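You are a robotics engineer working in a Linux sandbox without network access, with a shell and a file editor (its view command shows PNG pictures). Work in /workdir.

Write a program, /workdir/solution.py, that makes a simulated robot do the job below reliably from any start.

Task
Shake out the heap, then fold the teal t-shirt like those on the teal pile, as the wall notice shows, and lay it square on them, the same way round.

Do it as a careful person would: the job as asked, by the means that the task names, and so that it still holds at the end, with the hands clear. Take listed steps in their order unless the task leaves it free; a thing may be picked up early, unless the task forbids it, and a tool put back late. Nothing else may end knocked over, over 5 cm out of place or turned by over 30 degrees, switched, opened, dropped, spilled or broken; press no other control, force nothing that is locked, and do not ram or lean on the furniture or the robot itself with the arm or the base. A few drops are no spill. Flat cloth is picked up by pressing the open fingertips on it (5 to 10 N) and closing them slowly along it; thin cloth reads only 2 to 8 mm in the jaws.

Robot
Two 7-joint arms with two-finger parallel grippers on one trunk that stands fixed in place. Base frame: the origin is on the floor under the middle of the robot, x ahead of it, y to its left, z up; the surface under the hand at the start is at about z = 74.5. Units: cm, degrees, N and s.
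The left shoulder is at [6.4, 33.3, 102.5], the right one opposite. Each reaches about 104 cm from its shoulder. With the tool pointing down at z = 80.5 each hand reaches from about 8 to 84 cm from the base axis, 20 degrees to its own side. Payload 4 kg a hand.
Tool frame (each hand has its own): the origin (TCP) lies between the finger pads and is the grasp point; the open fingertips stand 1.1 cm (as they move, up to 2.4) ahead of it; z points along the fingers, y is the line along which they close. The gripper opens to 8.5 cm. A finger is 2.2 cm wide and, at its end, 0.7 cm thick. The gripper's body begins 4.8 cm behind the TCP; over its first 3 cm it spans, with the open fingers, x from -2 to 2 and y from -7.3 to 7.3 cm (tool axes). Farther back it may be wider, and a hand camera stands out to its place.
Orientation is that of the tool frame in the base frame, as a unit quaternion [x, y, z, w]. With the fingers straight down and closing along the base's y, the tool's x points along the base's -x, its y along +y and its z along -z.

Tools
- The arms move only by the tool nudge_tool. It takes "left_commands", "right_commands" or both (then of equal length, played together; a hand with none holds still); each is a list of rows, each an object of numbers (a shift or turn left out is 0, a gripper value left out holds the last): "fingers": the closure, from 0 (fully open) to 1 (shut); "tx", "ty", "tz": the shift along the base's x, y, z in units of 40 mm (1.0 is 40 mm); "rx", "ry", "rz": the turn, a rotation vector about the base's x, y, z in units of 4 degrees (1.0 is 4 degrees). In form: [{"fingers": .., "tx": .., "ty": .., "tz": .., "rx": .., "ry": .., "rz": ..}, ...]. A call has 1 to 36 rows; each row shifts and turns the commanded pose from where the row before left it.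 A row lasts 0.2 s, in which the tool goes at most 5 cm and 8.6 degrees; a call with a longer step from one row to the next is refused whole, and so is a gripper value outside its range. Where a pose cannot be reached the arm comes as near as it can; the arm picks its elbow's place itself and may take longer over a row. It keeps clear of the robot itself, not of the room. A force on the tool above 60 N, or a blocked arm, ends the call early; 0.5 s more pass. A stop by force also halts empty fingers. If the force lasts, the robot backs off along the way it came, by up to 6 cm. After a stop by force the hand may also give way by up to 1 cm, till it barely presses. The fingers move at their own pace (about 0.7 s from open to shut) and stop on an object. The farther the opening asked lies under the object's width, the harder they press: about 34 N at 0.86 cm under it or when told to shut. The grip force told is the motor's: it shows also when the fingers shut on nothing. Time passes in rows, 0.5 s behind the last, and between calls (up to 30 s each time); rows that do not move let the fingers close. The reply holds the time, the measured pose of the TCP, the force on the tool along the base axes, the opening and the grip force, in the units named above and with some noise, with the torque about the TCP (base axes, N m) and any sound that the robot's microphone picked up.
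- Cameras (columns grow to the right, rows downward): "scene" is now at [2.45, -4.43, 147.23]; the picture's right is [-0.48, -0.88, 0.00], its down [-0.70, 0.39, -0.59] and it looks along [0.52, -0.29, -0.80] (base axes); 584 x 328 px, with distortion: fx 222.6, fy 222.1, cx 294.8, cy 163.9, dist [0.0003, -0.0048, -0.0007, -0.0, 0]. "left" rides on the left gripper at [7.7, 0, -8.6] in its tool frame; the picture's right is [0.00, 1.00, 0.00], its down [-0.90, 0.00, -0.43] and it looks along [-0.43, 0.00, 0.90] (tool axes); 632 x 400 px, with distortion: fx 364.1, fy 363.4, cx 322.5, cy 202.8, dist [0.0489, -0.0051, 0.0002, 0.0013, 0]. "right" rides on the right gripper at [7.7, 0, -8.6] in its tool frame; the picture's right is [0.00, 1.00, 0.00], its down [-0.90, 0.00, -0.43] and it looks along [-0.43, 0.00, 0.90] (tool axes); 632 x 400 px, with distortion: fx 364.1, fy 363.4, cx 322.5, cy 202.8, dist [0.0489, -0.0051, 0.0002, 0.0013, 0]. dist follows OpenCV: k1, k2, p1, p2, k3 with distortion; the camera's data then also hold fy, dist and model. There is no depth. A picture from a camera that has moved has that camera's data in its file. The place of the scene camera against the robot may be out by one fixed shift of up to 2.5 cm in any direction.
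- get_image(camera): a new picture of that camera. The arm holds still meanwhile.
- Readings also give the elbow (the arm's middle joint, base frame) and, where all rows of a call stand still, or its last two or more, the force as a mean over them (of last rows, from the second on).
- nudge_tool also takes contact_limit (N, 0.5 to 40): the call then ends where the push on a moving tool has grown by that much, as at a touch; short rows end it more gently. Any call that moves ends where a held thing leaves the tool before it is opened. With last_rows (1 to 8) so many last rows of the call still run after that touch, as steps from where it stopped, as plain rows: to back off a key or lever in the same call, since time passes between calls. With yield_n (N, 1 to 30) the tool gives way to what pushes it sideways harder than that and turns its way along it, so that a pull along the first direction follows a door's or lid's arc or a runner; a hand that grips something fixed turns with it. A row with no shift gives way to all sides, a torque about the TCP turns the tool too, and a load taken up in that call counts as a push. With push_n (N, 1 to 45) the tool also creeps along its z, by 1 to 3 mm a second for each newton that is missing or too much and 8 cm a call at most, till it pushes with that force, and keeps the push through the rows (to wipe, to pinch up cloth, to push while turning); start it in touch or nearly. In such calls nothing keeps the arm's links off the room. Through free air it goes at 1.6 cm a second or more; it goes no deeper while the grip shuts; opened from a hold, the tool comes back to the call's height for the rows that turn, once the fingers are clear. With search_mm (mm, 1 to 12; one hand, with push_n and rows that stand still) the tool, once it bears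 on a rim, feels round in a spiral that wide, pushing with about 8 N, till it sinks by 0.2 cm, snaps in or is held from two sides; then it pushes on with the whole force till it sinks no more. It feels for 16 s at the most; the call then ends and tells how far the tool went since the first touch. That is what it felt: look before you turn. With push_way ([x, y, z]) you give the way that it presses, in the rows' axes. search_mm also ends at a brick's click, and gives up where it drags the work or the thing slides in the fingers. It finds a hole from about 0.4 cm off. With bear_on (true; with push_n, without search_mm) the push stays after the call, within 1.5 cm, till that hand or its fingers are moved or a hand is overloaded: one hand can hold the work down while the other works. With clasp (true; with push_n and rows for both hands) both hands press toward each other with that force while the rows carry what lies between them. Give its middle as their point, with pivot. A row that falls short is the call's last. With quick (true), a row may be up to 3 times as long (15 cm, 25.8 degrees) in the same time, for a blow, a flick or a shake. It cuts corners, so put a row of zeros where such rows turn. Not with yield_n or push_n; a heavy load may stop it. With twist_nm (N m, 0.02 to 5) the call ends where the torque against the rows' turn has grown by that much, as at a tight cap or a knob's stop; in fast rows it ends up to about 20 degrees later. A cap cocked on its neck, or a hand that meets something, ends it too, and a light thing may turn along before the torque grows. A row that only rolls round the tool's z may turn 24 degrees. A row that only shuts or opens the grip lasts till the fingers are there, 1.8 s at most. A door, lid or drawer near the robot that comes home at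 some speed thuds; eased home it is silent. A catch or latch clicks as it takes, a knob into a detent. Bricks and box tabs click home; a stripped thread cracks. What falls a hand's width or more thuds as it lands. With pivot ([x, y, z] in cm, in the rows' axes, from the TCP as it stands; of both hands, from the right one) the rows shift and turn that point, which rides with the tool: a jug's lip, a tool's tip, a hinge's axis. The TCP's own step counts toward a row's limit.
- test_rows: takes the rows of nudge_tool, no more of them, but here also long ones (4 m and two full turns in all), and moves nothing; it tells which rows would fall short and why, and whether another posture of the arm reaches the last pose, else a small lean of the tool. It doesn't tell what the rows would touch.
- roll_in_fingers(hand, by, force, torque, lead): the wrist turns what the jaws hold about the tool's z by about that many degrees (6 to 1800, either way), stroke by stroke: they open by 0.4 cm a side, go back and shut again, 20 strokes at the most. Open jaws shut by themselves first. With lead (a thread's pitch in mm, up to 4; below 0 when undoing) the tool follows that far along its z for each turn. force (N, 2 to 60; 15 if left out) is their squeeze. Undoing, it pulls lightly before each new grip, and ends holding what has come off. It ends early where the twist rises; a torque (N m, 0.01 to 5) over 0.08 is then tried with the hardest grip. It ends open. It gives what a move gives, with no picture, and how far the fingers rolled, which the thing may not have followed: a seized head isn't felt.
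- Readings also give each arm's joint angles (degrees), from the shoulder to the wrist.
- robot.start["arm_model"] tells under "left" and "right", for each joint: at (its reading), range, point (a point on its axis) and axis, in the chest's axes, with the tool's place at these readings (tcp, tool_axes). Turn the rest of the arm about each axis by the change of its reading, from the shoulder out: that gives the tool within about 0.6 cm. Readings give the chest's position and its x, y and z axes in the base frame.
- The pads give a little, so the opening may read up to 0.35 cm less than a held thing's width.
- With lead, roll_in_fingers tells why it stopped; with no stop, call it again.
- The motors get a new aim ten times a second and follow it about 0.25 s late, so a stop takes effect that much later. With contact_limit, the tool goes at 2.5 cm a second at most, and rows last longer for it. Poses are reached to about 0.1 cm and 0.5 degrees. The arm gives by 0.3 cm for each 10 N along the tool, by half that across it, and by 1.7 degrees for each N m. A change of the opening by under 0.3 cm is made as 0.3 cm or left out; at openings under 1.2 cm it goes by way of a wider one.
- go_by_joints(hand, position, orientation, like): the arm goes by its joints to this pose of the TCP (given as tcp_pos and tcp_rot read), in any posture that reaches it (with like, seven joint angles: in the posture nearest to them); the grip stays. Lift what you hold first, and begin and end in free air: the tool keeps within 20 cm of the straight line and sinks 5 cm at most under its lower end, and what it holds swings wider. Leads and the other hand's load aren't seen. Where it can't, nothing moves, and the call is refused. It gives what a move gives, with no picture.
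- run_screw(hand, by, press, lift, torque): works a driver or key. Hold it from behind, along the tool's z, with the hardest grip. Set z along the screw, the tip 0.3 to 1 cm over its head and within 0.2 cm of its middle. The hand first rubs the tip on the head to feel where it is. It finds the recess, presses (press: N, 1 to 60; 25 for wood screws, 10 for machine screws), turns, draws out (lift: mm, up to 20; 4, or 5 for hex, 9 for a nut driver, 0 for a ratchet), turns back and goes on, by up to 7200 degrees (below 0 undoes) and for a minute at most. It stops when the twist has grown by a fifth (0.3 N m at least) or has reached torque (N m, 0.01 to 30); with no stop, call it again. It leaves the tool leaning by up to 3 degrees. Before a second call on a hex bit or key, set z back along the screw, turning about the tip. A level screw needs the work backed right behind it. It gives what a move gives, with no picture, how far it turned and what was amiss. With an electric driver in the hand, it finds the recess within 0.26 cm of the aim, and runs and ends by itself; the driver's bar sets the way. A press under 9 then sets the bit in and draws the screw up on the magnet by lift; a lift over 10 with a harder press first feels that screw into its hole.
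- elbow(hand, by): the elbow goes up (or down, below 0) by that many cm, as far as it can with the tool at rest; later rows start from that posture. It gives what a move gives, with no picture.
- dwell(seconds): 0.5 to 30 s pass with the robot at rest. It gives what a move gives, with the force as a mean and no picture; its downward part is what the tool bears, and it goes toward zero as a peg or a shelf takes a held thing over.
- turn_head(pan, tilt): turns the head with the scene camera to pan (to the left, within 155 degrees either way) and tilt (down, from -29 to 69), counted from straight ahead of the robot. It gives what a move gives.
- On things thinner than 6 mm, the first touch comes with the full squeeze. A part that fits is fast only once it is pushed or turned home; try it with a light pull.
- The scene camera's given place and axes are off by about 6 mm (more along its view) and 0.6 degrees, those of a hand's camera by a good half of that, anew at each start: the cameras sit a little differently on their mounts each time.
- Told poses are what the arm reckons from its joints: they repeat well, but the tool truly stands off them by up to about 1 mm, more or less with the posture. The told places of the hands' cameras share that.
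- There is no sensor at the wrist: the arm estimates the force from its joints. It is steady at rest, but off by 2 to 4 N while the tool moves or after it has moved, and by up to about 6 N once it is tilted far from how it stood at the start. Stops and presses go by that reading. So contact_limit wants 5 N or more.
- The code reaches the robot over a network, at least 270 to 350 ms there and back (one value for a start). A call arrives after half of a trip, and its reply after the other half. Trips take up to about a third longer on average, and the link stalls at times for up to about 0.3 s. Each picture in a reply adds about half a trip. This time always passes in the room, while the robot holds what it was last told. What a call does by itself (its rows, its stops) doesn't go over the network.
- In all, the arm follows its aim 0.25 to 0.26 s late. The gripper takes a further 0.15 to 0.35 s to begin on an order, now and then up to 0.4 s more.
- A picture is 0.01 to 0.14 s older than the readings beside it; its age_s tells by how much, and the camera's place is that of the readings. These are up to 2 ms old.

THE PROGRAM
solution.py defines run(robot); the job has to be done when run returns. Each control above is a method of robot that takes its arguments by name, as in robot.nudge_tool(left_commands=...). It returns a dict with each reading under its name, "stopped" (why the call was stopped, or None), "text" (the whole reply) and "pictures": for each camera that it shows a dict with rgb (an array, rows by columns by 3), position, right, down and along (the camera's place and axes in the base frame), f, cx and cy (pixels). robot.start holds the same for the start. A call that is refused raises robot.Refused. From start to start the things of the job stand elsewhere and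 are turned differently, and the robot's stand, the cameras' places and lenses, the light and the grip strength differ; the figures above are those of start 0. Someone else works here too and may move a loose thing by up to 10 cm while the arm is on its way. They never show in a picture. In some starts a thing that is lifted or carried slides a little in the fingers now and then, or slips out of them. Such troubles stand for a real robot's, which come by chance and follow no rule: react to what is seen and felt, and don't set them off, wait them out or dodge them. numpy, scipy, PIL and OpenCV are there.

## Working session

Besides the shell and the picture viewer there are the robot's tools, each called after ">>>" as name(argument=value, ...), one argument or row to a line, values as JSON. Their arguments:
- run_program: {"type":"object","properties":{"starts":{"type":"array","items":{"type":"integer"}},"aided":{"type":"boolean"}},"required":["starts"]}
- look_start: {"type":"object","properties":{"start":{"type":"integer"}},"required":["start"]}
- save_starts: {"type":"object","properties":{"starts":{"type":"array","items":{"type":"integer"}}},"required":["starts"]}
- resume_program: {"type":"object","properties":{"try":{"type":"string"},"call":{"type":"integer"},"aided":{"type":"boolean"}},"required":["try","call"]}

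Start 0 reads:
t: 0.0
left_tcp_pos: [37.62, -0.03, 105.45]
left_tcp_rot: [0.0, 1.0, 0.0, 0.0]
left_ft_force: [0.0, 0.0, 0.0]
left_ft_torque: [0.0, 0.0, 0.0]
left_finger_gap: 8.52
left_gripper_force: 0.0
left_joint angles: [52.9, 20.5, 10.1, 79.7, -3.5, 80.1, 137.2]
left_elbow: [15.4, 21.5, 141.91]
right_tcp_pos: [41.45, -61.68, 107.8]
right_tcp_rot: [0.0, 1.0, 0.0, -0.001]
right_ft_force: [0.0, 0.0, 0.0]
right_ft_torque: [0.0, 0.0, 0.0]
right_finger_gap: 8.52
right_gripper_force: 0.0
right_joint angles: [-23.2, 20.4, 23.9, 76.8, -8.1, 84.6, -133.5]
right_elbow: [19.5, -39.4, 141.81]
chest position: [0.01, 0.0, 102.49]
chest axes: [[1.0, 0.0, 0.0], [0.0, 1.0, 0.0], [0.0, 0.0, 1.0]]
head pan, tilt: [-28.8, 53.6]
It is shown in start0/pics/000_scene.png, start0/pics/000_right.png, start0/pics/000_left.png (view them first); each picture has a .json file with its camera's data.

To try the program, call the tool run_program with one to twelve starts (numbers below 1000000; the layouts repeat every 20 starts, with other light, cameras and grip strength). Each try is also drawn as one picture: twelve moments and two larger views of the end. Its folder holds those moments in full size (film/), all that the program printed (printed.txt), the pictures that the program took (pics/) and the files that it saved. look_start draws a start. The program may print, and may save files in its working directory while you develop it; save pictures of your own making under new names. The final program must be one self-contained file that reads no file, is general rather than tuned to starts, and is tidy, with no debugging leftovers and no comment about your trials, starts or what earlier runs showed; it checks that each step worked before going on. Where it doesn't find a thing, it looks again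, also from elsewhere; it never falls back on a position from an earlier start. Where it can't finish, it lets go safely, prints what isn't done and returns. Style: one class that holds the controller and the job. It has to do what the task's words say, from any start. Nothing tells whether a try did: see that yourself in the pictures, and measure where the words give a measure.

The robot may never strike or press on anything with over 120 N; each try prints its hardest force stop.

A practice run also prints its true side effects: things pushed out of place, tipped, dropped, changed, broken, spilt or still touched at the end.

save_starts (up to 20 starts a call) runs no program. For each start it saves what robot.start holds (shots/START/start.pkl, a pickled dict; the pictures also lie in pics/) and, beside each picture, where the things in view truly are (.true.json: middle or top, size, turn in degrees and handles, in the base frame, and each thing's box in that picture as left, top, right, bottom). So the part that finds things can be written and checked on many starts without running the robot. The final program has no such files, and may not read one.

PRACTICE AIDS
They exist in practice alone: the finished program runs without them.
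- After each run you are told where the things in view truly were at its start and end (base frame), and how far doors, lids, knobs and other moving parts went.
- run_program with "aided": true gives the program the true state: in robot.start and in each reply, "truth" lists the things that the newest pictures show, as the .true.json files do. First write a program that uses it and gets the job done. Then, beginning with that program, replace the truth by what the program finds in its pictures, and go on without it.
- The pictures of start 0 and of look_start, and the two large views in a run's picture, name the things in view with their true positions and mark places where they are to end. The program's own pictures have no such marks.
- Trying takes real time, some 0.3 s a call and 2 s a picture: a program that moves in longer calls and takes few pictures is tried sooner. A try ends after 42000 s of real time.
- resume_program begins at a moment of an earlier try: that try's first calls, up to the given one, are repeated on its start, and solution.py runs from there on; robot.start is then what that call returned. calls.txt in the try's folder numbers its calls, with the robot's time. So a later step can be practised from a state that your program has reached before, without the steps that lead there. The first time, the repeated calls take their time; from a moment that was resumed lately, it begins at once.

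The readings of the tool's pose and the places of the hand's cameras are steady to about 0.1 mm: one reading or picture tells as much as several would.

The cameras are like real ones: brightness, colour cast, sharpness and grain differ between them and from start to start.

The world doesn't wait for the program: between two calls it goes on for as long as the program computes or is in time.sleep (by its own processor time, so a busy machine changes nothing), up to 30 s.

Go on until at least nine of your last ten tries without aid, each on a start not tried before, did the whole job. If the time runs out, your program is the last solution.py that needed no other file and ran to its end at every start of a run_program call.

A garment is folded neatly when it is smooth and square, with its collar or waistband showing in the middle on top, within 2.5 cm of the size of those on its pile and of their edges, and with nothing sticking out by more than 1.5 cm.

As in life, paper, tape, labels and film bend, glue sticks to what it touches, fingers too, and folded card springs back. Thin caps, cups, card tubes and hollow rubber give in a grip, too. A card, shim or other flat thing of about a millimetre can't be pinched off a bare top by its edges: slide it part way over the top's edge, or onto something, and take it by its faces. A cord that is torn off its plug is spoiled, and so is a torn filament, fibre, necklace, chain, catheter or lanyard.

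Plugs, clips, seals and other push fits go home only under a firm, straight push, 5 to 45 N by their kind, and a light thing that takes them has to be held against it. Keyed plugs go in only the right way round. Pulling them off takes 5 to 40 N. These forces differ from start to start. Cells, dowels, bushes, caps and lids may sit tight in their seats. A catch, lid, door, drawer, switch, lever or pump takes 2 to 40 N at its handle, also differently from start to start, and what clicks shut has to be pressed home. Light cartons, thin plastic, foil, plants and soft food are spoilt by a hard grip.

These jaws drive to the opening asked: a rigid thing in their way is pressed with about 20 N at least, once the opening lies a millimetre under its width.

```bash
cd /workdir; ls -laR . | head -50; cat start0/pics/*.json; nproc; free -g; python3 -c "import cv2, scipy, numpy; print(cv2.__version__, scipy.__version__, numpy.__version__)"; python3 --version; pip list 2>/dev/null
```

```text
.:
total 16
drwxr-xr-x  4 agent agent 4096 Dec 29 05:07 .
drwxr-xr-x 22 root  root  4096 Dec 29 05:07 ..
drwxr-xr-x  2 agent agent 4096 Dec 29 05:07 pics
drwxr-xr-x  3 agent agent 4096 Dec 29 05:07 start0

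./pics:
total 8
drwxr-xr-x 2 agent agent 4096 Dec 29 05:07 .
drwxr-xr-x 4 agent agent 4096 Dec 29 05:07 ..

./start0:
total 12
drwxr-xr-x 3 agent agent 4096 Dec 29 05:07 .
drwxr-xr-x 4 agent agent 4096 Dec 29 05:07 ..
drwxr-xr-x 2 agent agent 4096 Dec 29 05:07 pics

./start0/pics:
total 880
drwxr-xr-x 2 agent agent   4096 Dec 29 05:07 .
drwxr-xr-x 3 agent agent   4096 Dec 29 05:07 ..
-rw-r--r-- 1 agent agent    271 Jan  1  1970 000_left.json
-rw-r--r-- 1 agent agent 310020 Jan  1  1970 000_left.png
-rw-r--r-- 1 agent agent    271 Jan  1  1970 000_right.json
-rw-r--r-- 1 agent agent 295052 Jan  1  1970 000_right.png
-rw-r--r-- 1 agent agent    271 Jan  1  1970 000_scene.json
-rw-r--r-- 1 agent agent 267283 Jan  1  1970 000_scene.png
{"position": [29.89, -0.02, 114.11], "right": [0.0009, 1.0, 0.0015], "down": [0.9028, -0.0015, 0.4301], "along": [0.4301, 0.0009, -0.9028], "f": 364.1, "cx": 322.5, "cy": 202.8, "fy": 363.4, "dist": [0.0489, -0.0051, 0.0002, 0.0013, 0], "model": "radial", "age_s": 0.046}{"position": [33.83, -61.75, 116.38], "right": [0.002, 1.0, 0.0008], "down": [0.9032, -0.002, 0.4294], "along": [0.4294, -0.0001, -0.9032], "f": 364.1, "cx": 322.5, "cy": 202.8, "fy": 363.4, "dist": [0.0489, -0.0051, 0.0002, 0.0013, 0], "model": "radial", "age_s": 0.032}{"position": [2.45, -4.43, 147.23], "right": [-0.4823, -0.876, 0.0], "down": [-0.705, 0.3882, -0.5935], "along": [0.5199, -0.2863, -0.8048], "f": 222.6, "cx": 294.8, "cy": 163.9, "fy": 222.1, "dist": [0.0003, -0.0048, -0.0007, -0.0, 0], "model": "radial", "age_s": 0.023}2
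               total        used        free      shared  buff/cache   available
Mem:               3           0           3           0           0           3
Swap:              0           0           0
4.12.0 1.16.1 2.3.5
Python 3.13.15
```

View /workdir/start0/pics/000_scene.png

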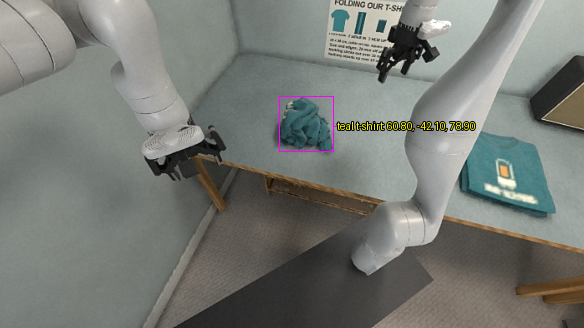

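View /workdir/start0/pics/000_right.png

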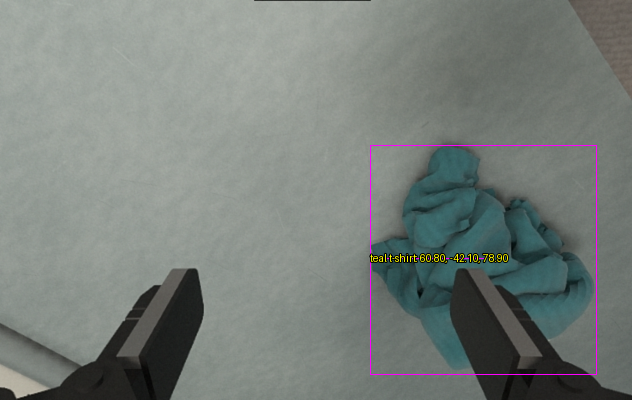

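View /workdir/start0/pics/000_left.png

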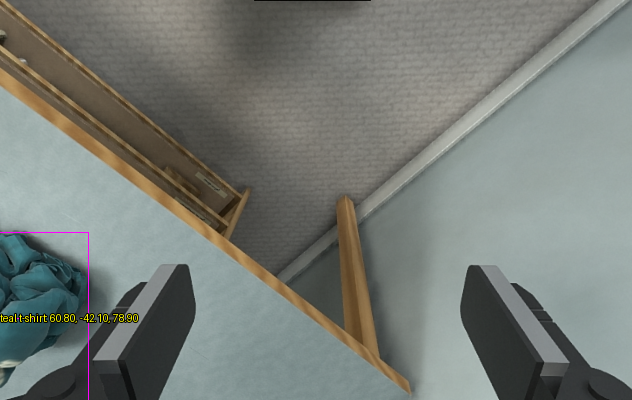

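>>> save_starts(
  starts=[0,1,2,3,4,5,6,7,8,9,10,11,12,13,14,15,16,17,18,19],
)

```text
shots/0: start.pkl, pics/000_scene.true.json, pics/000_right.true.json, pics/000_left.true.json
shots/1: start.pkl, pics/000_scene.true.json, pics/000_right.true.json, pics/000_left.true.json
shots/2: start.pkl, pics/000_scene.true.json, pics/000_right.true.json, pics/000_left.true.json
shots/3: start.pkl, pics/000_scene.true.json, pics/000_right.true.json, pics/000_left.true.json
shots/4: start.pkl, pics/000_scene.true.json, pics/000_right.true.json, pics/000_left.true.json
shots/5: start.pkl, pics/000_scene.true.json, pics/000_right.true.json, pics/000_left.true.json
shots/6: start.pkl, pics/000_scene.true.json, pics/000_right.true.json, pics/000_left.true.json
shots/7: start.pkl, pics/000_scene.true.json, pics/000_right.true.json, pics/000_left.true.json
shots/8: start.pkl, pics/000_scene.true.json, pics/000_right.true.json, pics/000_left.true.json
shots/9: start.pkl, pics/000_scene.true.json, pics/000_right.true.json, pics/000_left.true.json
shots/10: start.pkl, pics/000_scene.true.json, pics/000_right.true.json, pics/000_left.true.json
shots/11: start.pkl, pics/000_scene.true.json, pics/000_right.true.json, pics/000_left.true.json
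shots/12: start.pkl, pics/000_scene.true.json, pics/000_right.true.json, pics/000_left.true.json
shots/13: start.pkl, pics/000_scene.true.json, pics/000_right.true.json, pics/000_left.true.json
shots/14: start.pkl, pics/000_scene.true.json, pics/000_right.true.json, pics/000_left.true.json
shots/15: start.pkl, pics/000_scene.true.json, pics/000_right.true.json, pics/000_left.true.json
shots/16: start.pkl, pics/000_scene.true.json, pics/000_right.true.json, pics/000_left.true.json
shots/17: start.pkl, pics/000_scene.true.json, pics/000_right.true.json, pics/000_left.true.json
shots/18: start.pkl, pics/000_scene.true.json, pics/000_right.true.json, pics/000_left.true.json
shots/19: start.pkl, pics/000_scene.true.json, pics/000_right.true.json, pics/000_left.true.json
```

>>> look_start(
  start=1,
)

```text
t: 0.0
left_tcp_pos: [37.6, -1.17, 111.53]
left_tcp_rot: [0.0, 1.0, -0.001, 0.0]
left_ft_force: [0.0, 0.0, 0.0]
left_ft_torque: [0.0, 0.0, 0.0]
left_finger_gap: 8.53
left_gripper_force: 0.0
left_joint angles: [46.6, 21.0, -0.7, 67.7, 0.2, 91.3, 132.7]
left_elbow: [16.81, 22.39, 141.79]
right_tcp_pos: [41.43, -47.08, 109.69]
right_tcp_rot: [0.0, 1.0, 0.0, 0.001]
right_ft_force: [0.0, 0.0, 0.0]
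right_ft_torque: [0.0, 0.0, 0.0]
right_finger_gap: 8.53
right_gripper_force: 0.0
right_joint angles: [26.7, 13.6, 62.5, 88.3, -12.1, 85.4, -143.9]
right_elbow: [15.69, -29.08, 143.18]
chest position: [-0.01, 0.01, 102.48]
chest axes: [[1.0, 0.0, 0.0], [0.0, 1.0, 0.0], [0.0, 0.0, 1.0]]
head pan, tilt: [-35.3, 45.5]
pictures: runs/002_start1/pics/000_scene.png, runs/002_start1/pics/000_right.png, runs/002_start1/pics/000_left.png
```

```bash
cd /workdir; cat shots/0/pics/000_scene.true.json; echo; python3 -c "
import pickle,json
s=pickle.load(open('shots/0/start.pkl','rb'))
for k,v in s.items():
    if k=='pictures':
        for c,p in v.items(): print(c,{a:(b if a!='rgb' else b.shape) for a,b in p.items()})
    else: print(k,':',v)
for i in range(20):
    s=pickle.load(open(f'shots/{i}/start.pkl','rb'))
    print(i,s['left_tcp_pos'],s['right_tcp_pos'],s.get('head pan, tilt'),json.load(open(f'shots/{i}/pics/000_scene.true.json')))
"
mkdir -p dev; python3 -c "
import cv2,numpy as np
for k in range(2):
    ims=[cv2.imread(f'shots/{i}/pics/000_scene.png') for i in range(k*10,k*10+10)]
    ims+= [ims[0]*0]*2
    cv2.imwrite(f'dev/m{k}.png',np.vstack([np.hstack(ims[r*3:r*3+3]) for r in range(4)]))
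"
```

```text
{"time_s": 0.0, "things": [{"name": "teal t-shirt", "centre": [60.8, -42.1, 78.9], "corners": [[45.9, -47.7, 75.2], [63.5, -54.8, 75.5], [70.7, -41.2, 80.6], [59.5, -30.7, 74.8]], "top_z": 88.9, "own_corners": [[53.6, -36.0, 74.9], [62.9, -41.5, 74.7], [46.3, -45.3, 75.7], [60.2, -33.0, 74.6]], "lies_open": 0.12, "neck": [66.3, -52.1, 75.0], "box": [279, 96, 333, 151]}]}
stopped : None
text : t: 0.0
left_tcp_pos: [37.62, -0.03, 105.45]
left_tcp_rot: [0.0, 1.0, 0.0, 0.0]
left_ft_force: [0.0, 0.0, 0.0]
left_ft_torque: [0.0, 0.0, 0.0]
left_finger_gap: 8.52
left_gripper_force: 0.0
left_joint angles: [52.9, 20.5, 10.1, 79.7, -3.5, 80.1, 137.2]
left_elbow: [15.4, 21.5, 141.91]
right_tcp_pos: [41.45, -61.68, 107.8]
right_tcp_rot: [0.0, 1.0, 0.0, -0.001]
right_ft_force: [0.0, 0.0, 0.0]
right_ft_torque: [0.0, 0.0, 0.0]
right_finger_gap: 8.52
right_gripper_force: 0.0
right_joint angles: [-23.2, 20.4, 23.9, 76.8, -8.1, 84.6, -133.5]
right_elbow: [19.5, -39.4, 141.81]
chest position: [0.01, 0.0, 102.49]
chest axes: [[1.0, 0.0, 0.0], [0.0, 1.0, 0.0], [0.0, 0.0, 1.0]]
head pan, tilt: [-28.8, 53.6]
t : 0.0
left_tcp_pos : [37.62, -0.03, 105.45]
left_tcp_rot : [0.0, 1.0, 0.0, 0.0]
left_ft_force : [0.0, 0.0, 0.0]
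left_ft_torque : [0.0, 0.0, 0.0]
left_finger_gap : 8.52
left_gripper_force : 0.0
left_joint angles : [52.9, 20.5, 10.1, 79.7, -3.5, 80.1, 137.2]
left_elbow : [15.4, 21.5, 141.91]
right_tcp_pos : [41.45, -61.68, 107.8]
right_tcp_rot : [0.0, 1.0, 0.0, -0.001]
right_ft_force : [0.0, 0.0, 0.0]
right_ft_torque : [0.0, 0.0, 0.0]
right_finger_gap : 8.52
right_gripper_force : 0.0
right_joint angles : [-23.2, 20.4, 23.9, 76.8, -8.1, 84.6, -133.5]
right_elbow : [19.5, -39.4, 141.81]
chest position : [0.01, 0.0, 102.49]
chest axes : [[1.0, 0.0, 0.0], [0.0, 1.0, 0.0], [0.0, 0.0, 1.0]]
head pan, tilt : [-28.8, 53.6]
scene {'position': array([  2.45,  -4.43, 147.23]), 'right': array([-0.4823, -0.876 ,  0.    ]), 'down': array([-0.705 ,  0.3882, -0.5935]), 'along': array([ 0.5199, -0.2863, -0.8048]), 'f': 222.6, 'cx': 294.8, 'cy': 163.9, 'fy': 222.1, 'dist': array([ 0.0003, -0.0048, -0.0007, -0.    ,  0.    ]), 'model': 'radial', 'age_s': 0.023, 'rgb': (328, 584, 3)}
right {'position': array([ 33.83, -61.75, 116.38]), 'right': array([2.e-03, 1.e+00, 8.e-04]), 'down': array([ 0.9032, -0.002 ,  0.4294]), 'along': array([ 4.294e-01, -1.000e-04, -9.032e-01]), 'f': 364.1, 'cx': 322.5, 'cy': 202.8, 'fy': 363.4, 'dist': array([ 0.0489, -0.0051,  0.0002,  0.0013,  0.    ]), 'model': 'radial', 'age_s': 0.032, 'rgb': (400, 632, 3)}
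left {'position': array([ 2.9890e+01, -2.0000e-02,  1.1411e+02]), 'right': array([9.0e-04, 1.0e+00, 1.5e-03]), 'down': array([ 0.9028, -0.0015,  0.4301]), 'along': array([ 4.301e-01,  9.000e-04, -9.028e-01]), 'f': 364.1, 'cx': 322.5, 'cy': 202.8, 'fy': 363.4, 'dist': array([ 0.0489, -0.0051,  0.0002,  0.0013,  0.    ]), 'model': 'radial', 'age_s': 0.046, 'rgb': (400, 632, 3)}
arm_model : {'left': {'at': [52.91, 20.48, 10.08, 79.74, -3.55, 80.1, 137.17], 'range': [[-175.0, 175.0], [-126.0, 126.0], [-175.0, 175.0], [2.0, 145.0], [-175.0, 175.0], [-117.0, 117.0], [-175.0, 175.0]], 'point': [[6.0, 33.0, -12.84], [6.43, 33.32, 0.0], [11.38, 27.84, 19.71], [15.38, 21.5, 39.38], [30.0, 7.08, 35.75], [37.64, -0.03, 33.93], [37.62, -0.03, 17.18]], 'axis': [[0.0, 0.0, -1.0], [0.7977, 0.6031, 0.0], [0.211, -0.2791, 0.9368], [0.6865, 0.7246, 0.0612], [0.7223, -0.6698, -0.1721], [0.68, 0.7332, 0.0003], [0.0, 0.0004, -1.0]], 'slides': [False, False, False, False, False, False, False], 'tcp': [37.63, -0.03, 2.98], 'tool_axes': [[-1.0, 0.0001, 0.0], [0.0001, 1.0, 0.0004], [0.0, 0.0004, -1.0]]}, 'right': {'at': [-23.17, 20.39, 23.94, 76.75, -8.11, 84.55, -133.51], 'range': [[-175.0, 175.0], [-126.0, 126.0], [-175.0, 175.0], [2.0, 145.0], [-175.0, 175.0], [-117.0, 117.0], [-175.0, 175.0]], 'point': [[6.0, -33.0, -12.84], [5.79, -33.49, 0.0], [12.28, -36.96, 19.72], [19.47, -39.41, 39.35], [34.19, -54.03, 37.28], [41.46, -61.67, 36.27], [41.45, -61.67, 19.52]], 'axis': [[0.0, 0.0, 1.0], [0.3934, 0.9194, 0.0], [-0.3203, 0.1371, -0.9373], [0.7092, 0.6907, -0.1414], [-0.6847, 0.7226, 0.0951], [0.7258, 0.6879, -0.001], [0.0009, 0.0005, 1.0]], 'slides': [False, False, False, False, False, False, False], 'tcp': [41.44, -61.68, 5.32], 'tool_axes': [[-1.0, 0.0009, 0.0009], [0.0009, 1.0, -0.0005],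 [-0.0009, -0.0005, -1.0]]}}
0 [37.62, -0.03, 105.45] [41.45, -61.68, 107.8] [-28.8, 53.6] {'time_s': 0.0, 'things': [{'name': 'teal t-shirt', 'centre': [60.8, -42.1, 78.9], 'corners': [[45.9, -47.7, 75.2], [63.5, -54.8, 75.5], [70.7, -41.2, 80.6], [59.5, -30.7, 74.8]], 'top_z': 88.9, 'own_corners': [[53.6, -36.0, 74.9], [62.9, -41.5, 74.7], [46.3, -45.3, 75.7], [60.2, -33.0, 74.6]], 'lies_open': 0.12, 'neck': [66.3, -52.1, 75.0], 'box': [279, 96, 333, 151]}]}
1 [37.6, -1.17, 111.53] [41.43, -47.08, 109.69] [-35.3, 45.5] {'time_s': 0.0, 'things': [{'name': 'teal t-shirt', 'centre': [58.8, -46.5, 78.9], 'corners': [[49.0, -47.3, 80.6], [60.2, -57.9, 74.8], [73.7, -40.8, 75.2], [56.2, -33.7, 75.5]], 'top_z': 88.9, 'own_corners': [[66.0, -52.5, 74.9], [56.7, -47.0, 74.7], [73.4, -43.2, 75.7], [59.5, -55.5, 74.6]], 'lies_open': 0.12, 'neck': [53.3, -36.5, 75.0], 'box': [271, 140, 322, 185]}]}
2 [53.95, -6.48, 106.39] [26.54, -37.54, 104.35] [-32.3, 45.1] {'time_s': 0.0, 'things': [{'name': 'teal t-shirt', 'centre': [58.8, -46.5, 78.9], 'corners': [[49.0, -47.3, 80.6], [60.2, -57.9, 74.8], [73.7, -40.8, 75.2], [56.2, -33.7, 75.5]], 'top_z': 88.9, 'own_corners': [[66.0, -52.5, 74.9], [56.7, -47.0, 74.7], [73.4, -43.2, 75.7], [59.5, -55.5, 74.6]], 'lies_open': 0.12, 'neck': [53.3, -36.5, 75.0], 'box': [275, 142, 327, 188]}]}
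3 [54.05, -5.69, 106.66] [40.68, -43.74, 109.53] [-33.4, 45.2] {'time_s': 0.0, 'things': [{'name': 'teal t-shirt', 'centre': [60.8, -42.1, 78.9], 'corners': [[45.9, -47.7, 75.2], [63.5, -54.8, 75.5], [70.6, -41.2, 80.6], [59.5, -30.7, 74.8]], 'top_z': 88.9, 'own_corners': [[53.6, -36.0, 74.9], [62.9, -41.5, 74.7], [46.3, -45.3, 75.7], [60.2, -33.0, 74.6]], 'lies_open': 0.12, 'neck': [66.3, -52.1, 75.0], 'box': [271, 137, 328, 191]}]}
4 [54.21, -3.47, 107.17] [51.34, -55.05, 103.66] [-33.3, 45.1] {'time_s': 0.0, 'things': [{'name': 'teal t-shirt', 'centre': [58.8, -46.5, 78.9], 'corners': [[49.0, -47.3, 80.6], [60.2, -57.9, 74.8], [73.7, -40.8, 75.2], [56.2, -33.7, 75.5]], 'top_z': 88.9, 'own_corners': [[66.0, -52.5, 74.9], [56.7, -47.0, 74.7], [73.4, -43.2, 75.7], [59.5, -55.5, 74.6]], 'lies_open': 0.12, 'neck': [53.3, -36.5, 75.0], 'box': [272, 137, 328, 188]}]}
5 [37.11, -6.42, 113.02] [39.14, -53.5, 103.39] [-31.4, 44.9] {'time_s': 0.0, 'things': [{'name': 'teal t-shirt', 'centre': [60.8, -42.1, 78.9], 'corners': [[45.9, -47.7, 75.2], [63.5, -54.8, 75.5], [70.6, -41.2, 80.6], [59.5, -30.7, 74.8]], 'top_z': 88.9, 'own_corners': [[53.6, -36.0, 74.9], [62.9, -41.5, 74.7], [46.3, -45.3, 75.7], [60.2, -33.0, 74.6]], 'lies_open': 0.12, 'neck': [66.3, -52.1, 75.0], 'box': [276, 139, 332, 193]}]}
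6 [45.42, -6.66, 106.17] [41.82, -46.72, 112.97] [-31.4, 45.2] {'time_s': 0.0, 'things': [{'name': 'teal t-shirt', 'centre': [60.8, -42.1, 78.9], 'corners': [[45.9, -47.7, 75.2], [63.5, -54.8, 75.5], [70.7, -41.2, 80.6], [59.5, -30.7, 74.8]], 'top_z': 88.9, 'own_corners': [[53.6, -36.0, 74.9], [62.9, -41.5, 74.7], [46.3, -45.3, 75.7], [60.2, -33.0, 74.6]], 'lies_open': 0.12, 'neck': [66.3, -52.1, 75.0], 'box': [278, 134, 340, 193]}]}
7 [54.39, -0.36, 106.33] [42.22, -52.72, 113.06] [-41.0, 51.8] {'time_s': 0.0, 'things': [{'name': 'teal t-shirt', 'centre': [58.8, -46.5, 78.9], 'corners': [[49.0, -47.3, 80.6], [60.2, -57.9, 74.8], [73.7, -40.8, 75.2], [56.2, -33.7, 75.5]], 'top_z': 88.9, 'own_corners': [[66.0, -52.5, 74.9], [56.7, -47.0, 74.7], [73.4, -43.2, 75.7], [59.5, -55.5, 74.6]], 'lies_open': 0.12, 'neck': [53.3, -36.5, 75.0], 'box': [244, 112, 300, 165]}]}
8 [37.6, -1.93, 104.84] [40.53, -58.23, 107.41] [-30.5, 45.7] {'time_s': 0.0, 'things': [{'name': 'teal t-shirt', 'centre': [60.8, -42.1, 78.9], 'corners': [[45.9, -47.7, 75.2], [63.5, -54.8, 75.5], [70.7, -41.2, 80.6], [59.5, -30.7, 74.8]], 'top_z': 88.9, 'own_corners': [[53.6, -36.0, 74.9], [62.9, -41.5, 74.7], [46.3, -45.3, 75.7], [60.2, -33.0, 74.6]], 'lies_open': 0.12, 'neck': [66.3, -52.1, 75.0], 'box': [278, 135, 338, 193]}]}
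9 [37.57, -1.66, 104.03] [38.06, -54.73, 102.52] [-55.0, 33.8] {'time_s': 0.0, 'things': [{'name': 'teal t-shirt', 'centre': [60.8, -42.1, 78.9], 'corners': [[45.9, -47.7, 75.2], [63.5, -54.8, 75.5], [70.6, -41.2, 80.6], [59.5, -30.7, 74.8]], 'top_z': 88.9, 'own_corners': [[53.6, -36.0, 74.9], [62.9, -41.5, 74.7], [46.3, -45.3, 75.7], [60.2, -33.0, 74.6]], 'lies_open': 0.12, 'neck': [66.3, -52.1, 75.0], 'box': [194, 200, 257, 257]}]}
10 [37.57, -1.98, 111.21] [33.24, -49.73, 110.79] [-37.7, 45.7] {'time_s': 0.0, 'things': [{'name': 'teal t-shirt', 'centre': [58.8, -46.5, 78.9], 'corners': [[49.0, -47.3, 80.6], [60.2, -57.9, 74.8], [73.7, -40.8, 75.2], [56.2, -33.7, 75.5]], 'top_z': 88.9, 'own_corners': [[66.0, -52.5, 74.9], [56.7, -47.0, 74.7], [73.4, -43.2, 75.7], [59.5, -55.5, 74.6]], 'lies_open': 0.12, 'neck': [53.3, -36.5, 75.0], 'box': [260, 137, 315, 186]}]}
11 [37.1, -6.32, 112.99] [42.31, -45.22, 105.2] [-28.8, 45.7] {'time_s': 0.0, 'things': [{'name': 'teal t-shirt', 'centre': [60.8, -42.1, 78.9], 'corners': [[45.9, -47.7, 75.2], [63.5, -54.8, 75.5], [70.7, -41.2, 80.6], [59.5, -30.7, 74.8]], 'top_z': 88.9, 'own_corners': [[53.6, -36.0, 74.9], [62.9, -41.5, 74.7], [46.3, -45.3, 75.7], [60.2, -33.0, 74.6]], 'lies_open': 0.12, 'neck': [66.3, -52.1, 75.0], 'box': [279, 136, 338, 194]}]}
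12 [37.62, -0.16, 103.71] [38.89, -57.1, 104.19] [-55.5, 48.0] {'time_s': 0.0, 'things': [{'name': 'teal t-shirt', 'centre': [60.8, -42.1, 78.9], 'corners': [[45.9, -47.7, 75.2], [63.5, -54.8, 75.5], [70.7, -41.2, 80.6], [59.5, -30.7, 74.8]], 'top_z': 88.9, 'own_corners': [[53.6, -36.0, 74.9], [62.9, -41.5, 74.7], [46.3, -45.3, 75.7], [60.2, -33.0, 74.6]], 'lies_open': 0.12, 'neck': [66.3, -52.1, 75.0], 'box': [184, 136, 256, 197]}]}
13 [37.61, -1.29, 109.55] [43.17, -50.95, 109.25] [-44.5, 44.5] {'time_s': 0.0, 'things': [{'name': 'teal t-shirt', 'centre': [58.8, -46.5, 78.9], 'corners': [[49.0, -47.3, 80.6], [60.2, -57.9, 74.8], [73.7, -40.8, 75.2], [56.2, -33.7, 75.5]], 'top_z': 88.9, 'own_corners': [[66.0, -52.5, 74.9], [56.7, -47.0, 74.7], [73.4, -43.2, 75.7], [59.5, -55.5, 74.6]], 'lies_open': 0.12, 'neck': [53.3, -36.5, 75.0], 'box': [242, 147, 292, 193]}]}
14 [54.05, -5.27, 108.16] [35.01, -53.83, 107.86] [-31.5, 44.8] {'time_s': 0.0, 'things': [{'name': 'teal t-shirt', 'centre': [58.8, -46.5, 78.9], 'corners': [[49.0, -47.3, 80.6], [60.2, -57.9, 74.8], [73.7, -40.8, 75.2], [56.2, -33.7, 75.5]], 'top_z': 88.9, 'own_corners': [[66.0, -52.5, 74.9], [56.7, -47.0, 74.7], [73.4, -43.2, 75.7], [59.5, -55.5, 74.6]], 'lies_open': 0.12, 'neck': [53.3, -36.5, 75.0], 'box': [274, 144, 335, 198]}]}
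15 [37.18, -5.65, 112.95] [42.97, -45.69, 107.77] [-47.7, 43.7] {'time_s': 0.0, 'things': [{'name': 'teal t-shirt', 'centre': [60.8, -42.1, 78.9], 'corners': [[45.9, -47.7, 75.2], [63.5, -54.8, 75.5], [70.7, -41.2, 80.6], [59.5, -30.7, 74.8]], 'top_z': 88.9, 'own_corners': [[53.6, -36.0, 74.9], [62.9, -41.5, 74.7], [46.3, -45.3, 75.7], [60.2, -33.0, 74.6]], 'lies_open': 0.12, 'neck': [66.3, -52.1, 75.0], 'box': [211, 148, 282, 211]}]}
16 [37.61, -0.17, 113.06] [37.32, -50.35, 112.95] [-32.9, 44.6] {'time_s': 0.0, 'things': [{'name': 'teal t-shirt', 'centre': [58.8, -46.5, 78.9], 'corners': [[49.0, -47.3, 80.6], [60.2, -57.9, 74.8], [73.7, -40.8, 75.2], [56.2, -33.7, 75.5]], 'top_z': 88.9, 'own_corners': [[66.0, -52.5, 74.9], [56.7, -47.0, 74.7], [73.4, -43.2, 75.7], [59.5, -55.5, 74.6]], 'lies_open': 0.12, 'neck': [53.3, -36.5, 75.0], 'box': [276, 143, 327, 187]}]}
17 [37.59, -1.97, 104.61] [42.5, -46.05, 109.44] [-27.6, 46.2] {'time_s': 0.0, 'things': [{'name': 'teal t-shirt', 'centre': [58.8, -46.5, 78.9], 'corners': [[49.0, -47.3, 80.6], [60.2, -57.9, 74.8], [73.7, -40.8, 75.2], [56.2, -33.7, 75.5]], 'top_z': 88.9, 'own_corners': [[66.0, -52.5, 74.9], [56.7, -47.0, 74.7], [73.4, -43.2, 75.7], [59.5, -55.5, 74.6]], 'lies_open': 0.12, 'neck': [53.3, -36.5, 75.0], 'box': [293, 132, 353, 185]}]}
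18 [37.58, -0.7, 111.82] [43.1, -46.05, 110.96] [-34.0, 35.1] {'time_s': 0.0, 'things': [{'name': 'teal t-shirt', 'centre': [60.8, -42.1, 78.9], 'corners': [[45.9, -47.7, 75.2], [63.5, -54.8, 75.5], [70.7, -41.2, 80.6], [59.5, -30.7, 74.8]], 'top_z': 88.9, 'own_corners': [[53.6, -36.0, 74.9], [62.9, -41.5, 74.7], [46.3, -45.3, 75.7], [60.2, -33.0, 74.6]], 'lies_open': 0.12, 'neck': [66.3, -52.1, 75.0], 'box': [261, 186, 321, 243]}]}
19 [37.5, -2.89, 104.59] [42.97, -45.64, 106.22] [-32.7, 44.6] {'time_s': 0.0, 'things': [{'name': 'teal t-shirt', 'centre': [60.8, -42.1, 78.9], 'corners': [[45.9, -47.7, 75.2], [63.5, -54.8, 75.5], [70.7, -41.2, 80.6], [59.5, -30.7, 74.8]], 'top_z': 88.9, 'own_corners': [[53.6, -36.0, 74.9], [62.9, -41.5, 74.7], [46.3, -45.3, 75.7], [60.2, -33.0, 74.6]], 'lies_open': 0.12, 'neck': [66.3, -52.1, 75.0], 'box': [258, 137, 323, 199]}]}
```

View /workdir/dev/m0.png

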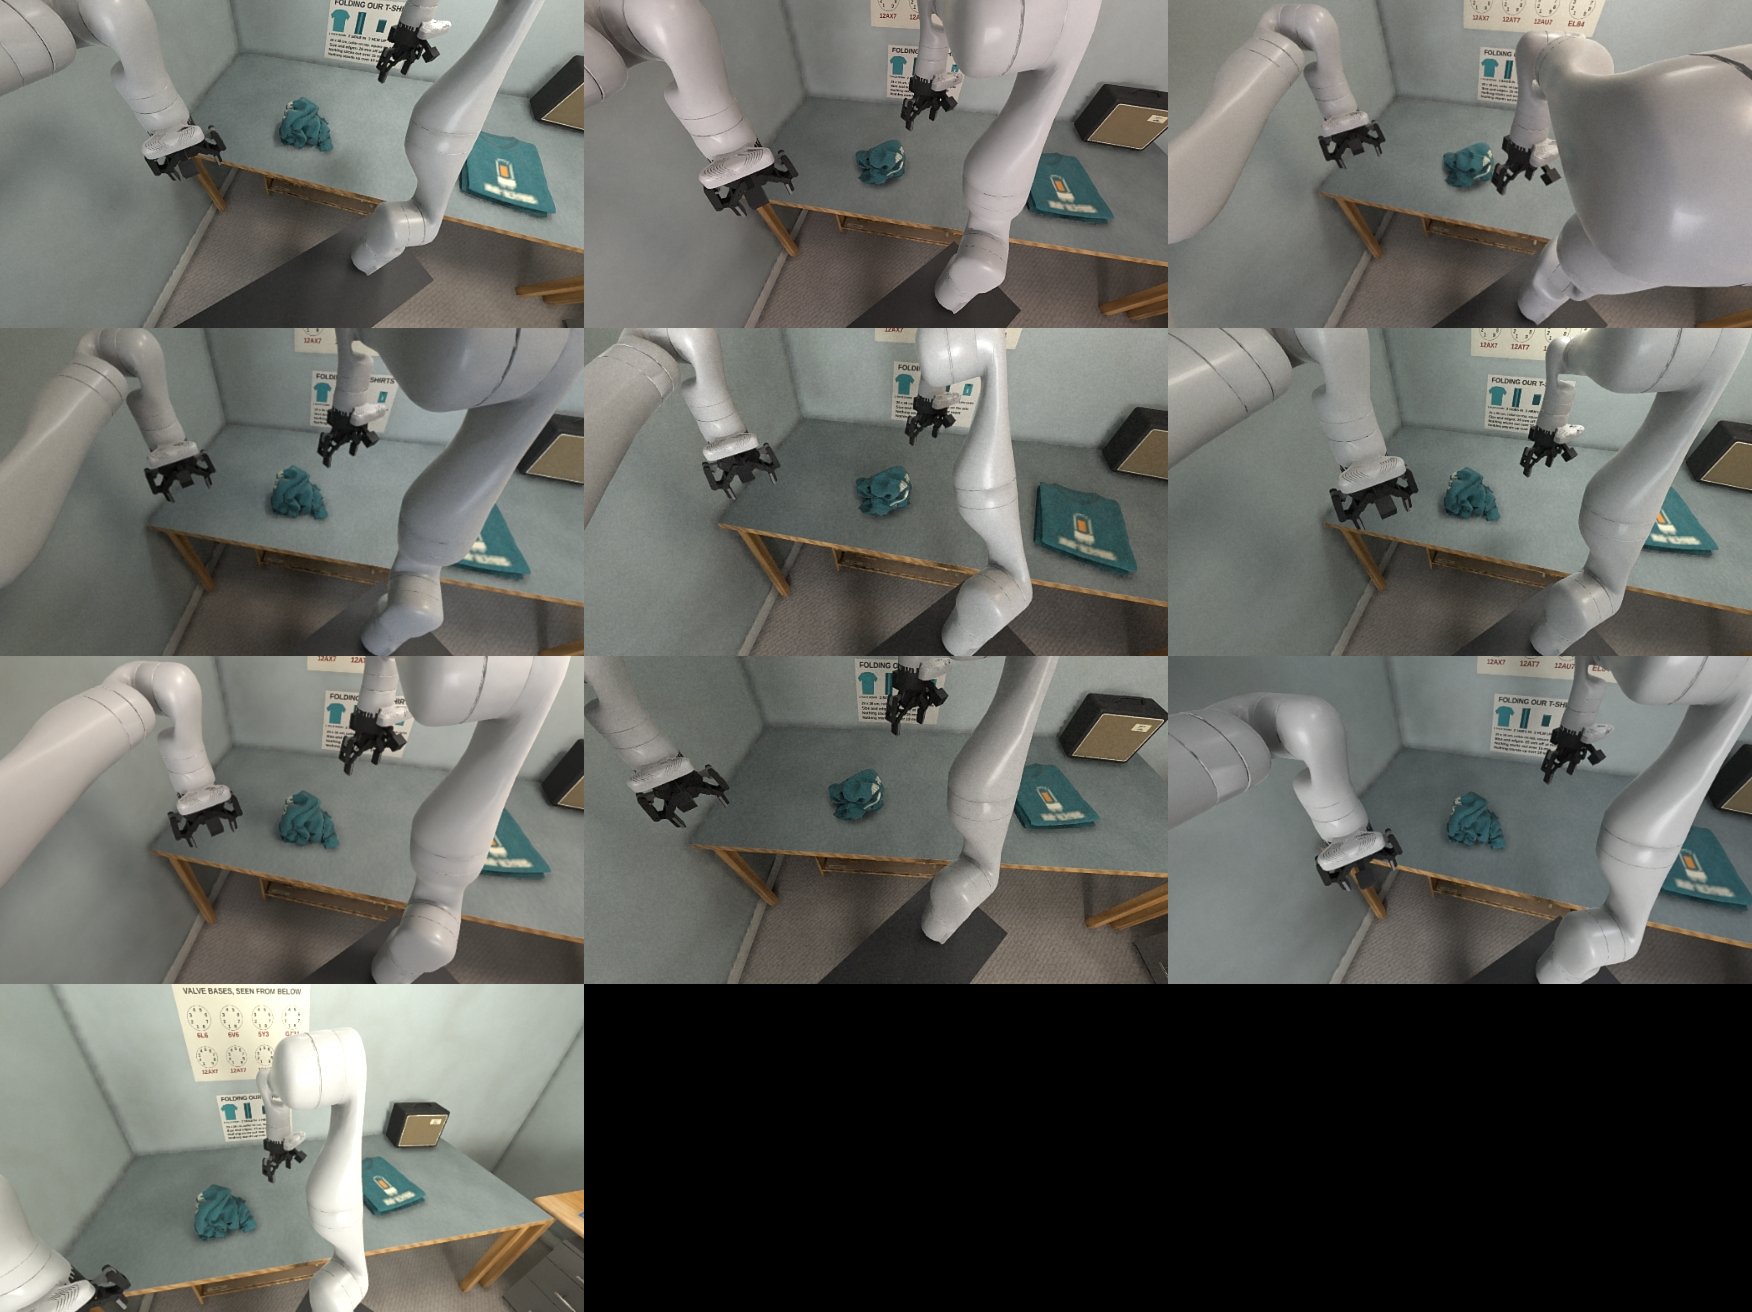

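View /workdir/dev/m1.png

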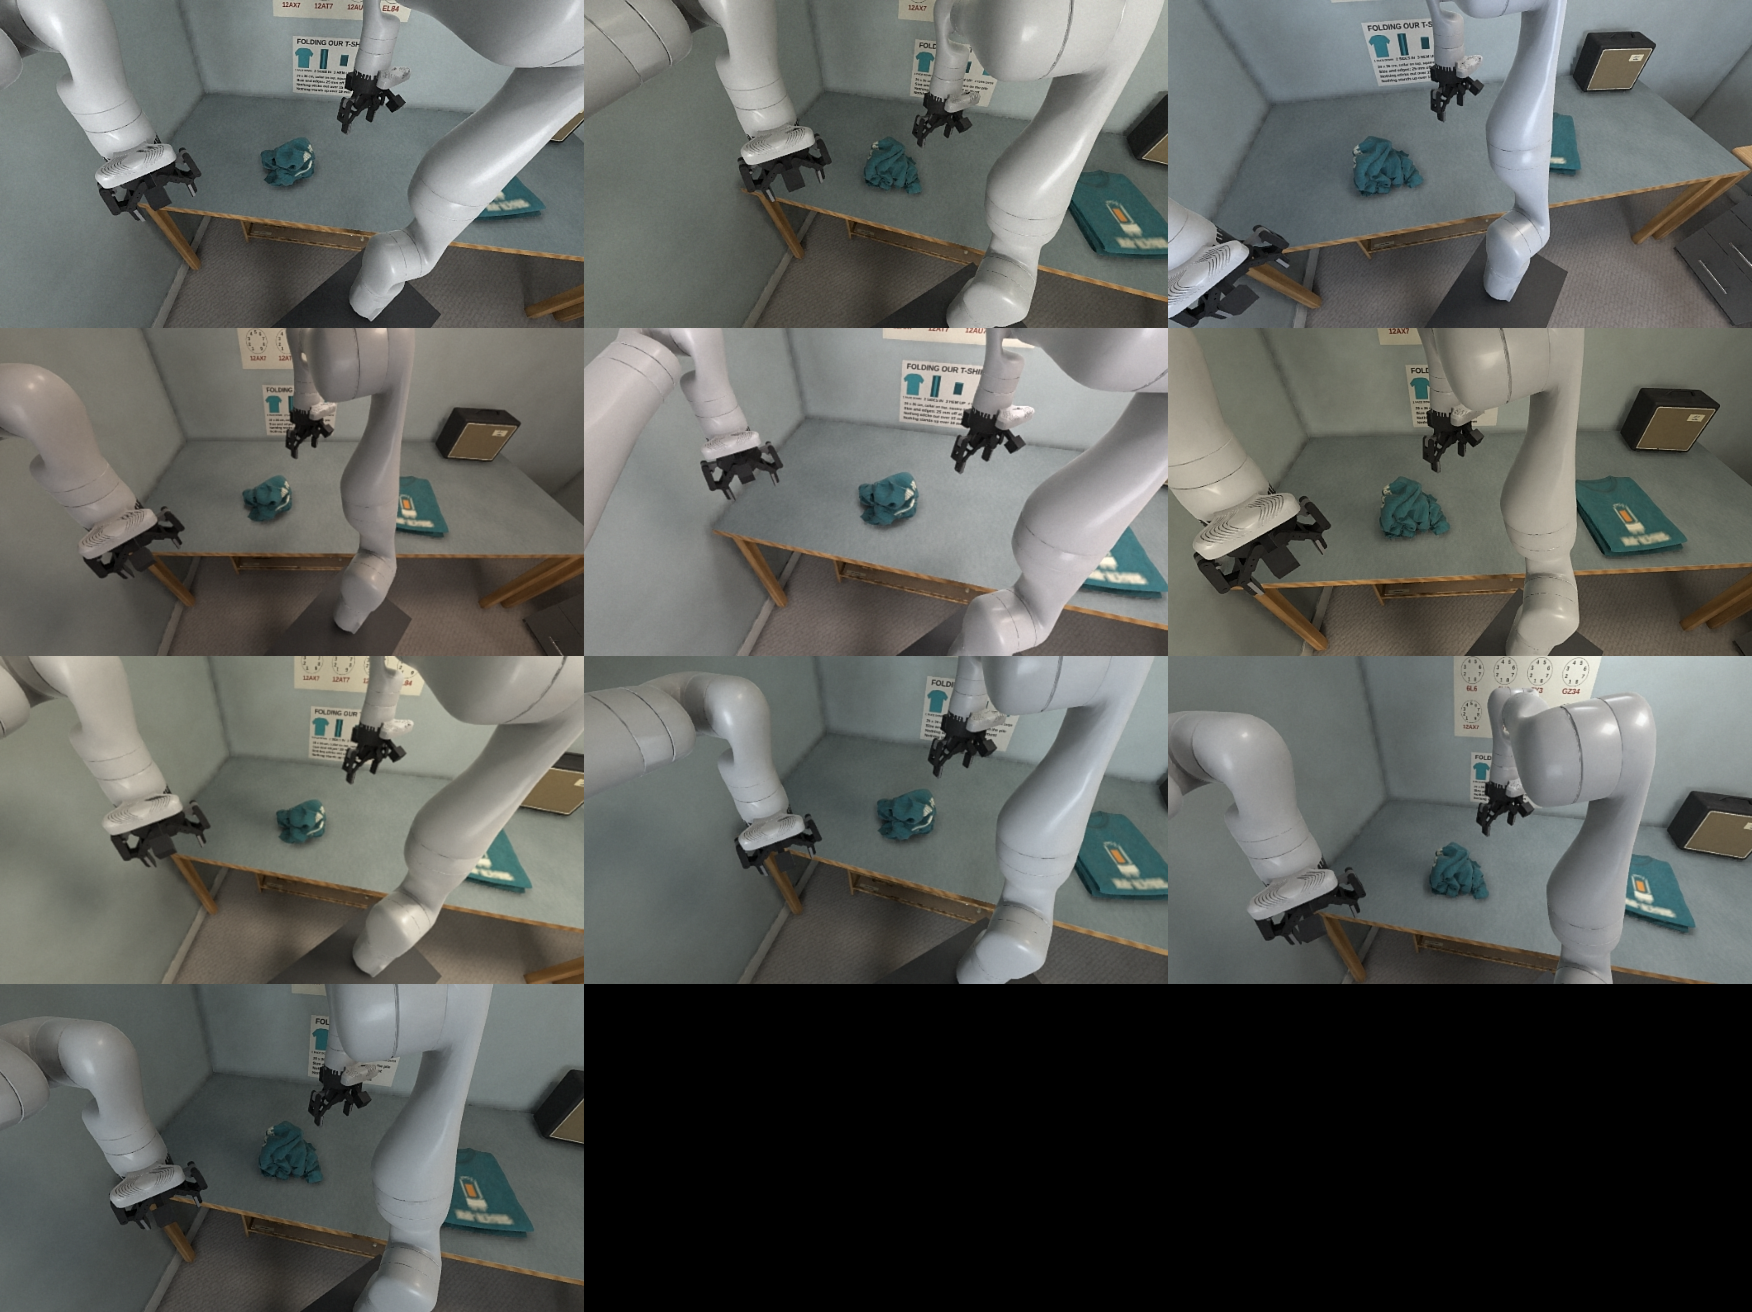

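```bash
cd /workdir; cat > dev/geo.py <<'E'
import numpy as np, cv2, json, pickle
def load(path):
    p=json.load(open(path.replace('.png','.json')))
    for k in ('position','right','down','along','dist'): p[k]=np.array(p[k],float)
    p['rgb']=cv2.imread(path)[...,::-1].copy()
    return p
def K(p): return np.array([[p['f'],0,p['cx']],[0,p['fy'],p['cy']],[0,0,1.]])
def Rm(p): return np.array([p['right'],p['down'],p['along']])
def project(p,P):
    P=np.asarray(P,float); q=(P-p['position'])@Rm(p).T
    z=np.maximum(q[...,2],1e-3); x=q[...,0]/z; y=q[...,1]/z
    k1,k2,p1,p2,k3=p['dist']; r2=np.minimum(x*x+y*y,4); g=1+k1*r2+k2*r2*r2+k3*r2**3
    return np.stack([p['f']*(x*g+2*p1*x*y+p2*(r2+2*x*x))+p['cx'],p['fy']*(y*g+p1*(r2+2*y*y)+2*p2*x*y)+p['cy']],-1)
def rays(p,uv):
    n=cv2.undistortPoints(np.asarray(uv,float).reshape(-1,1,2),K(p),p['dist']).reshape(-1,2)
    d=np.c_[n,np.ones(len(n))]@Rm(p); return d/np.linalg.norm(d,axis=1)[:,None]
def hit(p,uv,z):
    d=rays(p,uv); return p['position']+d*((z-p['position'][2])/d[:,2])[:,None]
def ortho(p,z,x0,x1,y0,y1,s=4):
    X,Y=np.meshgrid(np.arange(x1,x0,-1/s),np.arange(y1,y0,-1/s),indexing='ij')
    uv=project(p,np.stack([X,Y,0*X+z],-1)).astype(np.float32)
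    return cv2.remap(p['rgb'],uv[...,0],uv[...,1],cv2.INTER_LINEAR)
E
python3 -c "
import sys; sys.path.insert(0,'dev')
from geo import *
ims=[]
for i in (12,15,9,7):
    p=load(f'shots/{i}/pics/000_scene.png')
    o=ortho(p,74.5,-90,140,-170,50,3)[...,::-1].copy()
    for x in range(-80,140,20): cv2.line(o,(0,(140-x)*3),(700,(140-x)*3),(0,255,255) if x else (0,0,255),1); cv2.putText(o,str(x),(0,(140-x)*3),0,.4,(0,255,255))
    for y in range(-160,50,20): cv2.line(o,((50-y)*3,0),((50-y)*3,700),(0,255,255) if y else (0,0,255),1); cv2.putText(o,str(y),((50-y)*3,12),0,.4,(0,255,255))
    ims.append(o)
cv2.imwrite('dev/o.png',np.vstack([np.hstack(ims[:2]),np.hstack(ims[2:])]))
"
```

```text
(no output)
```

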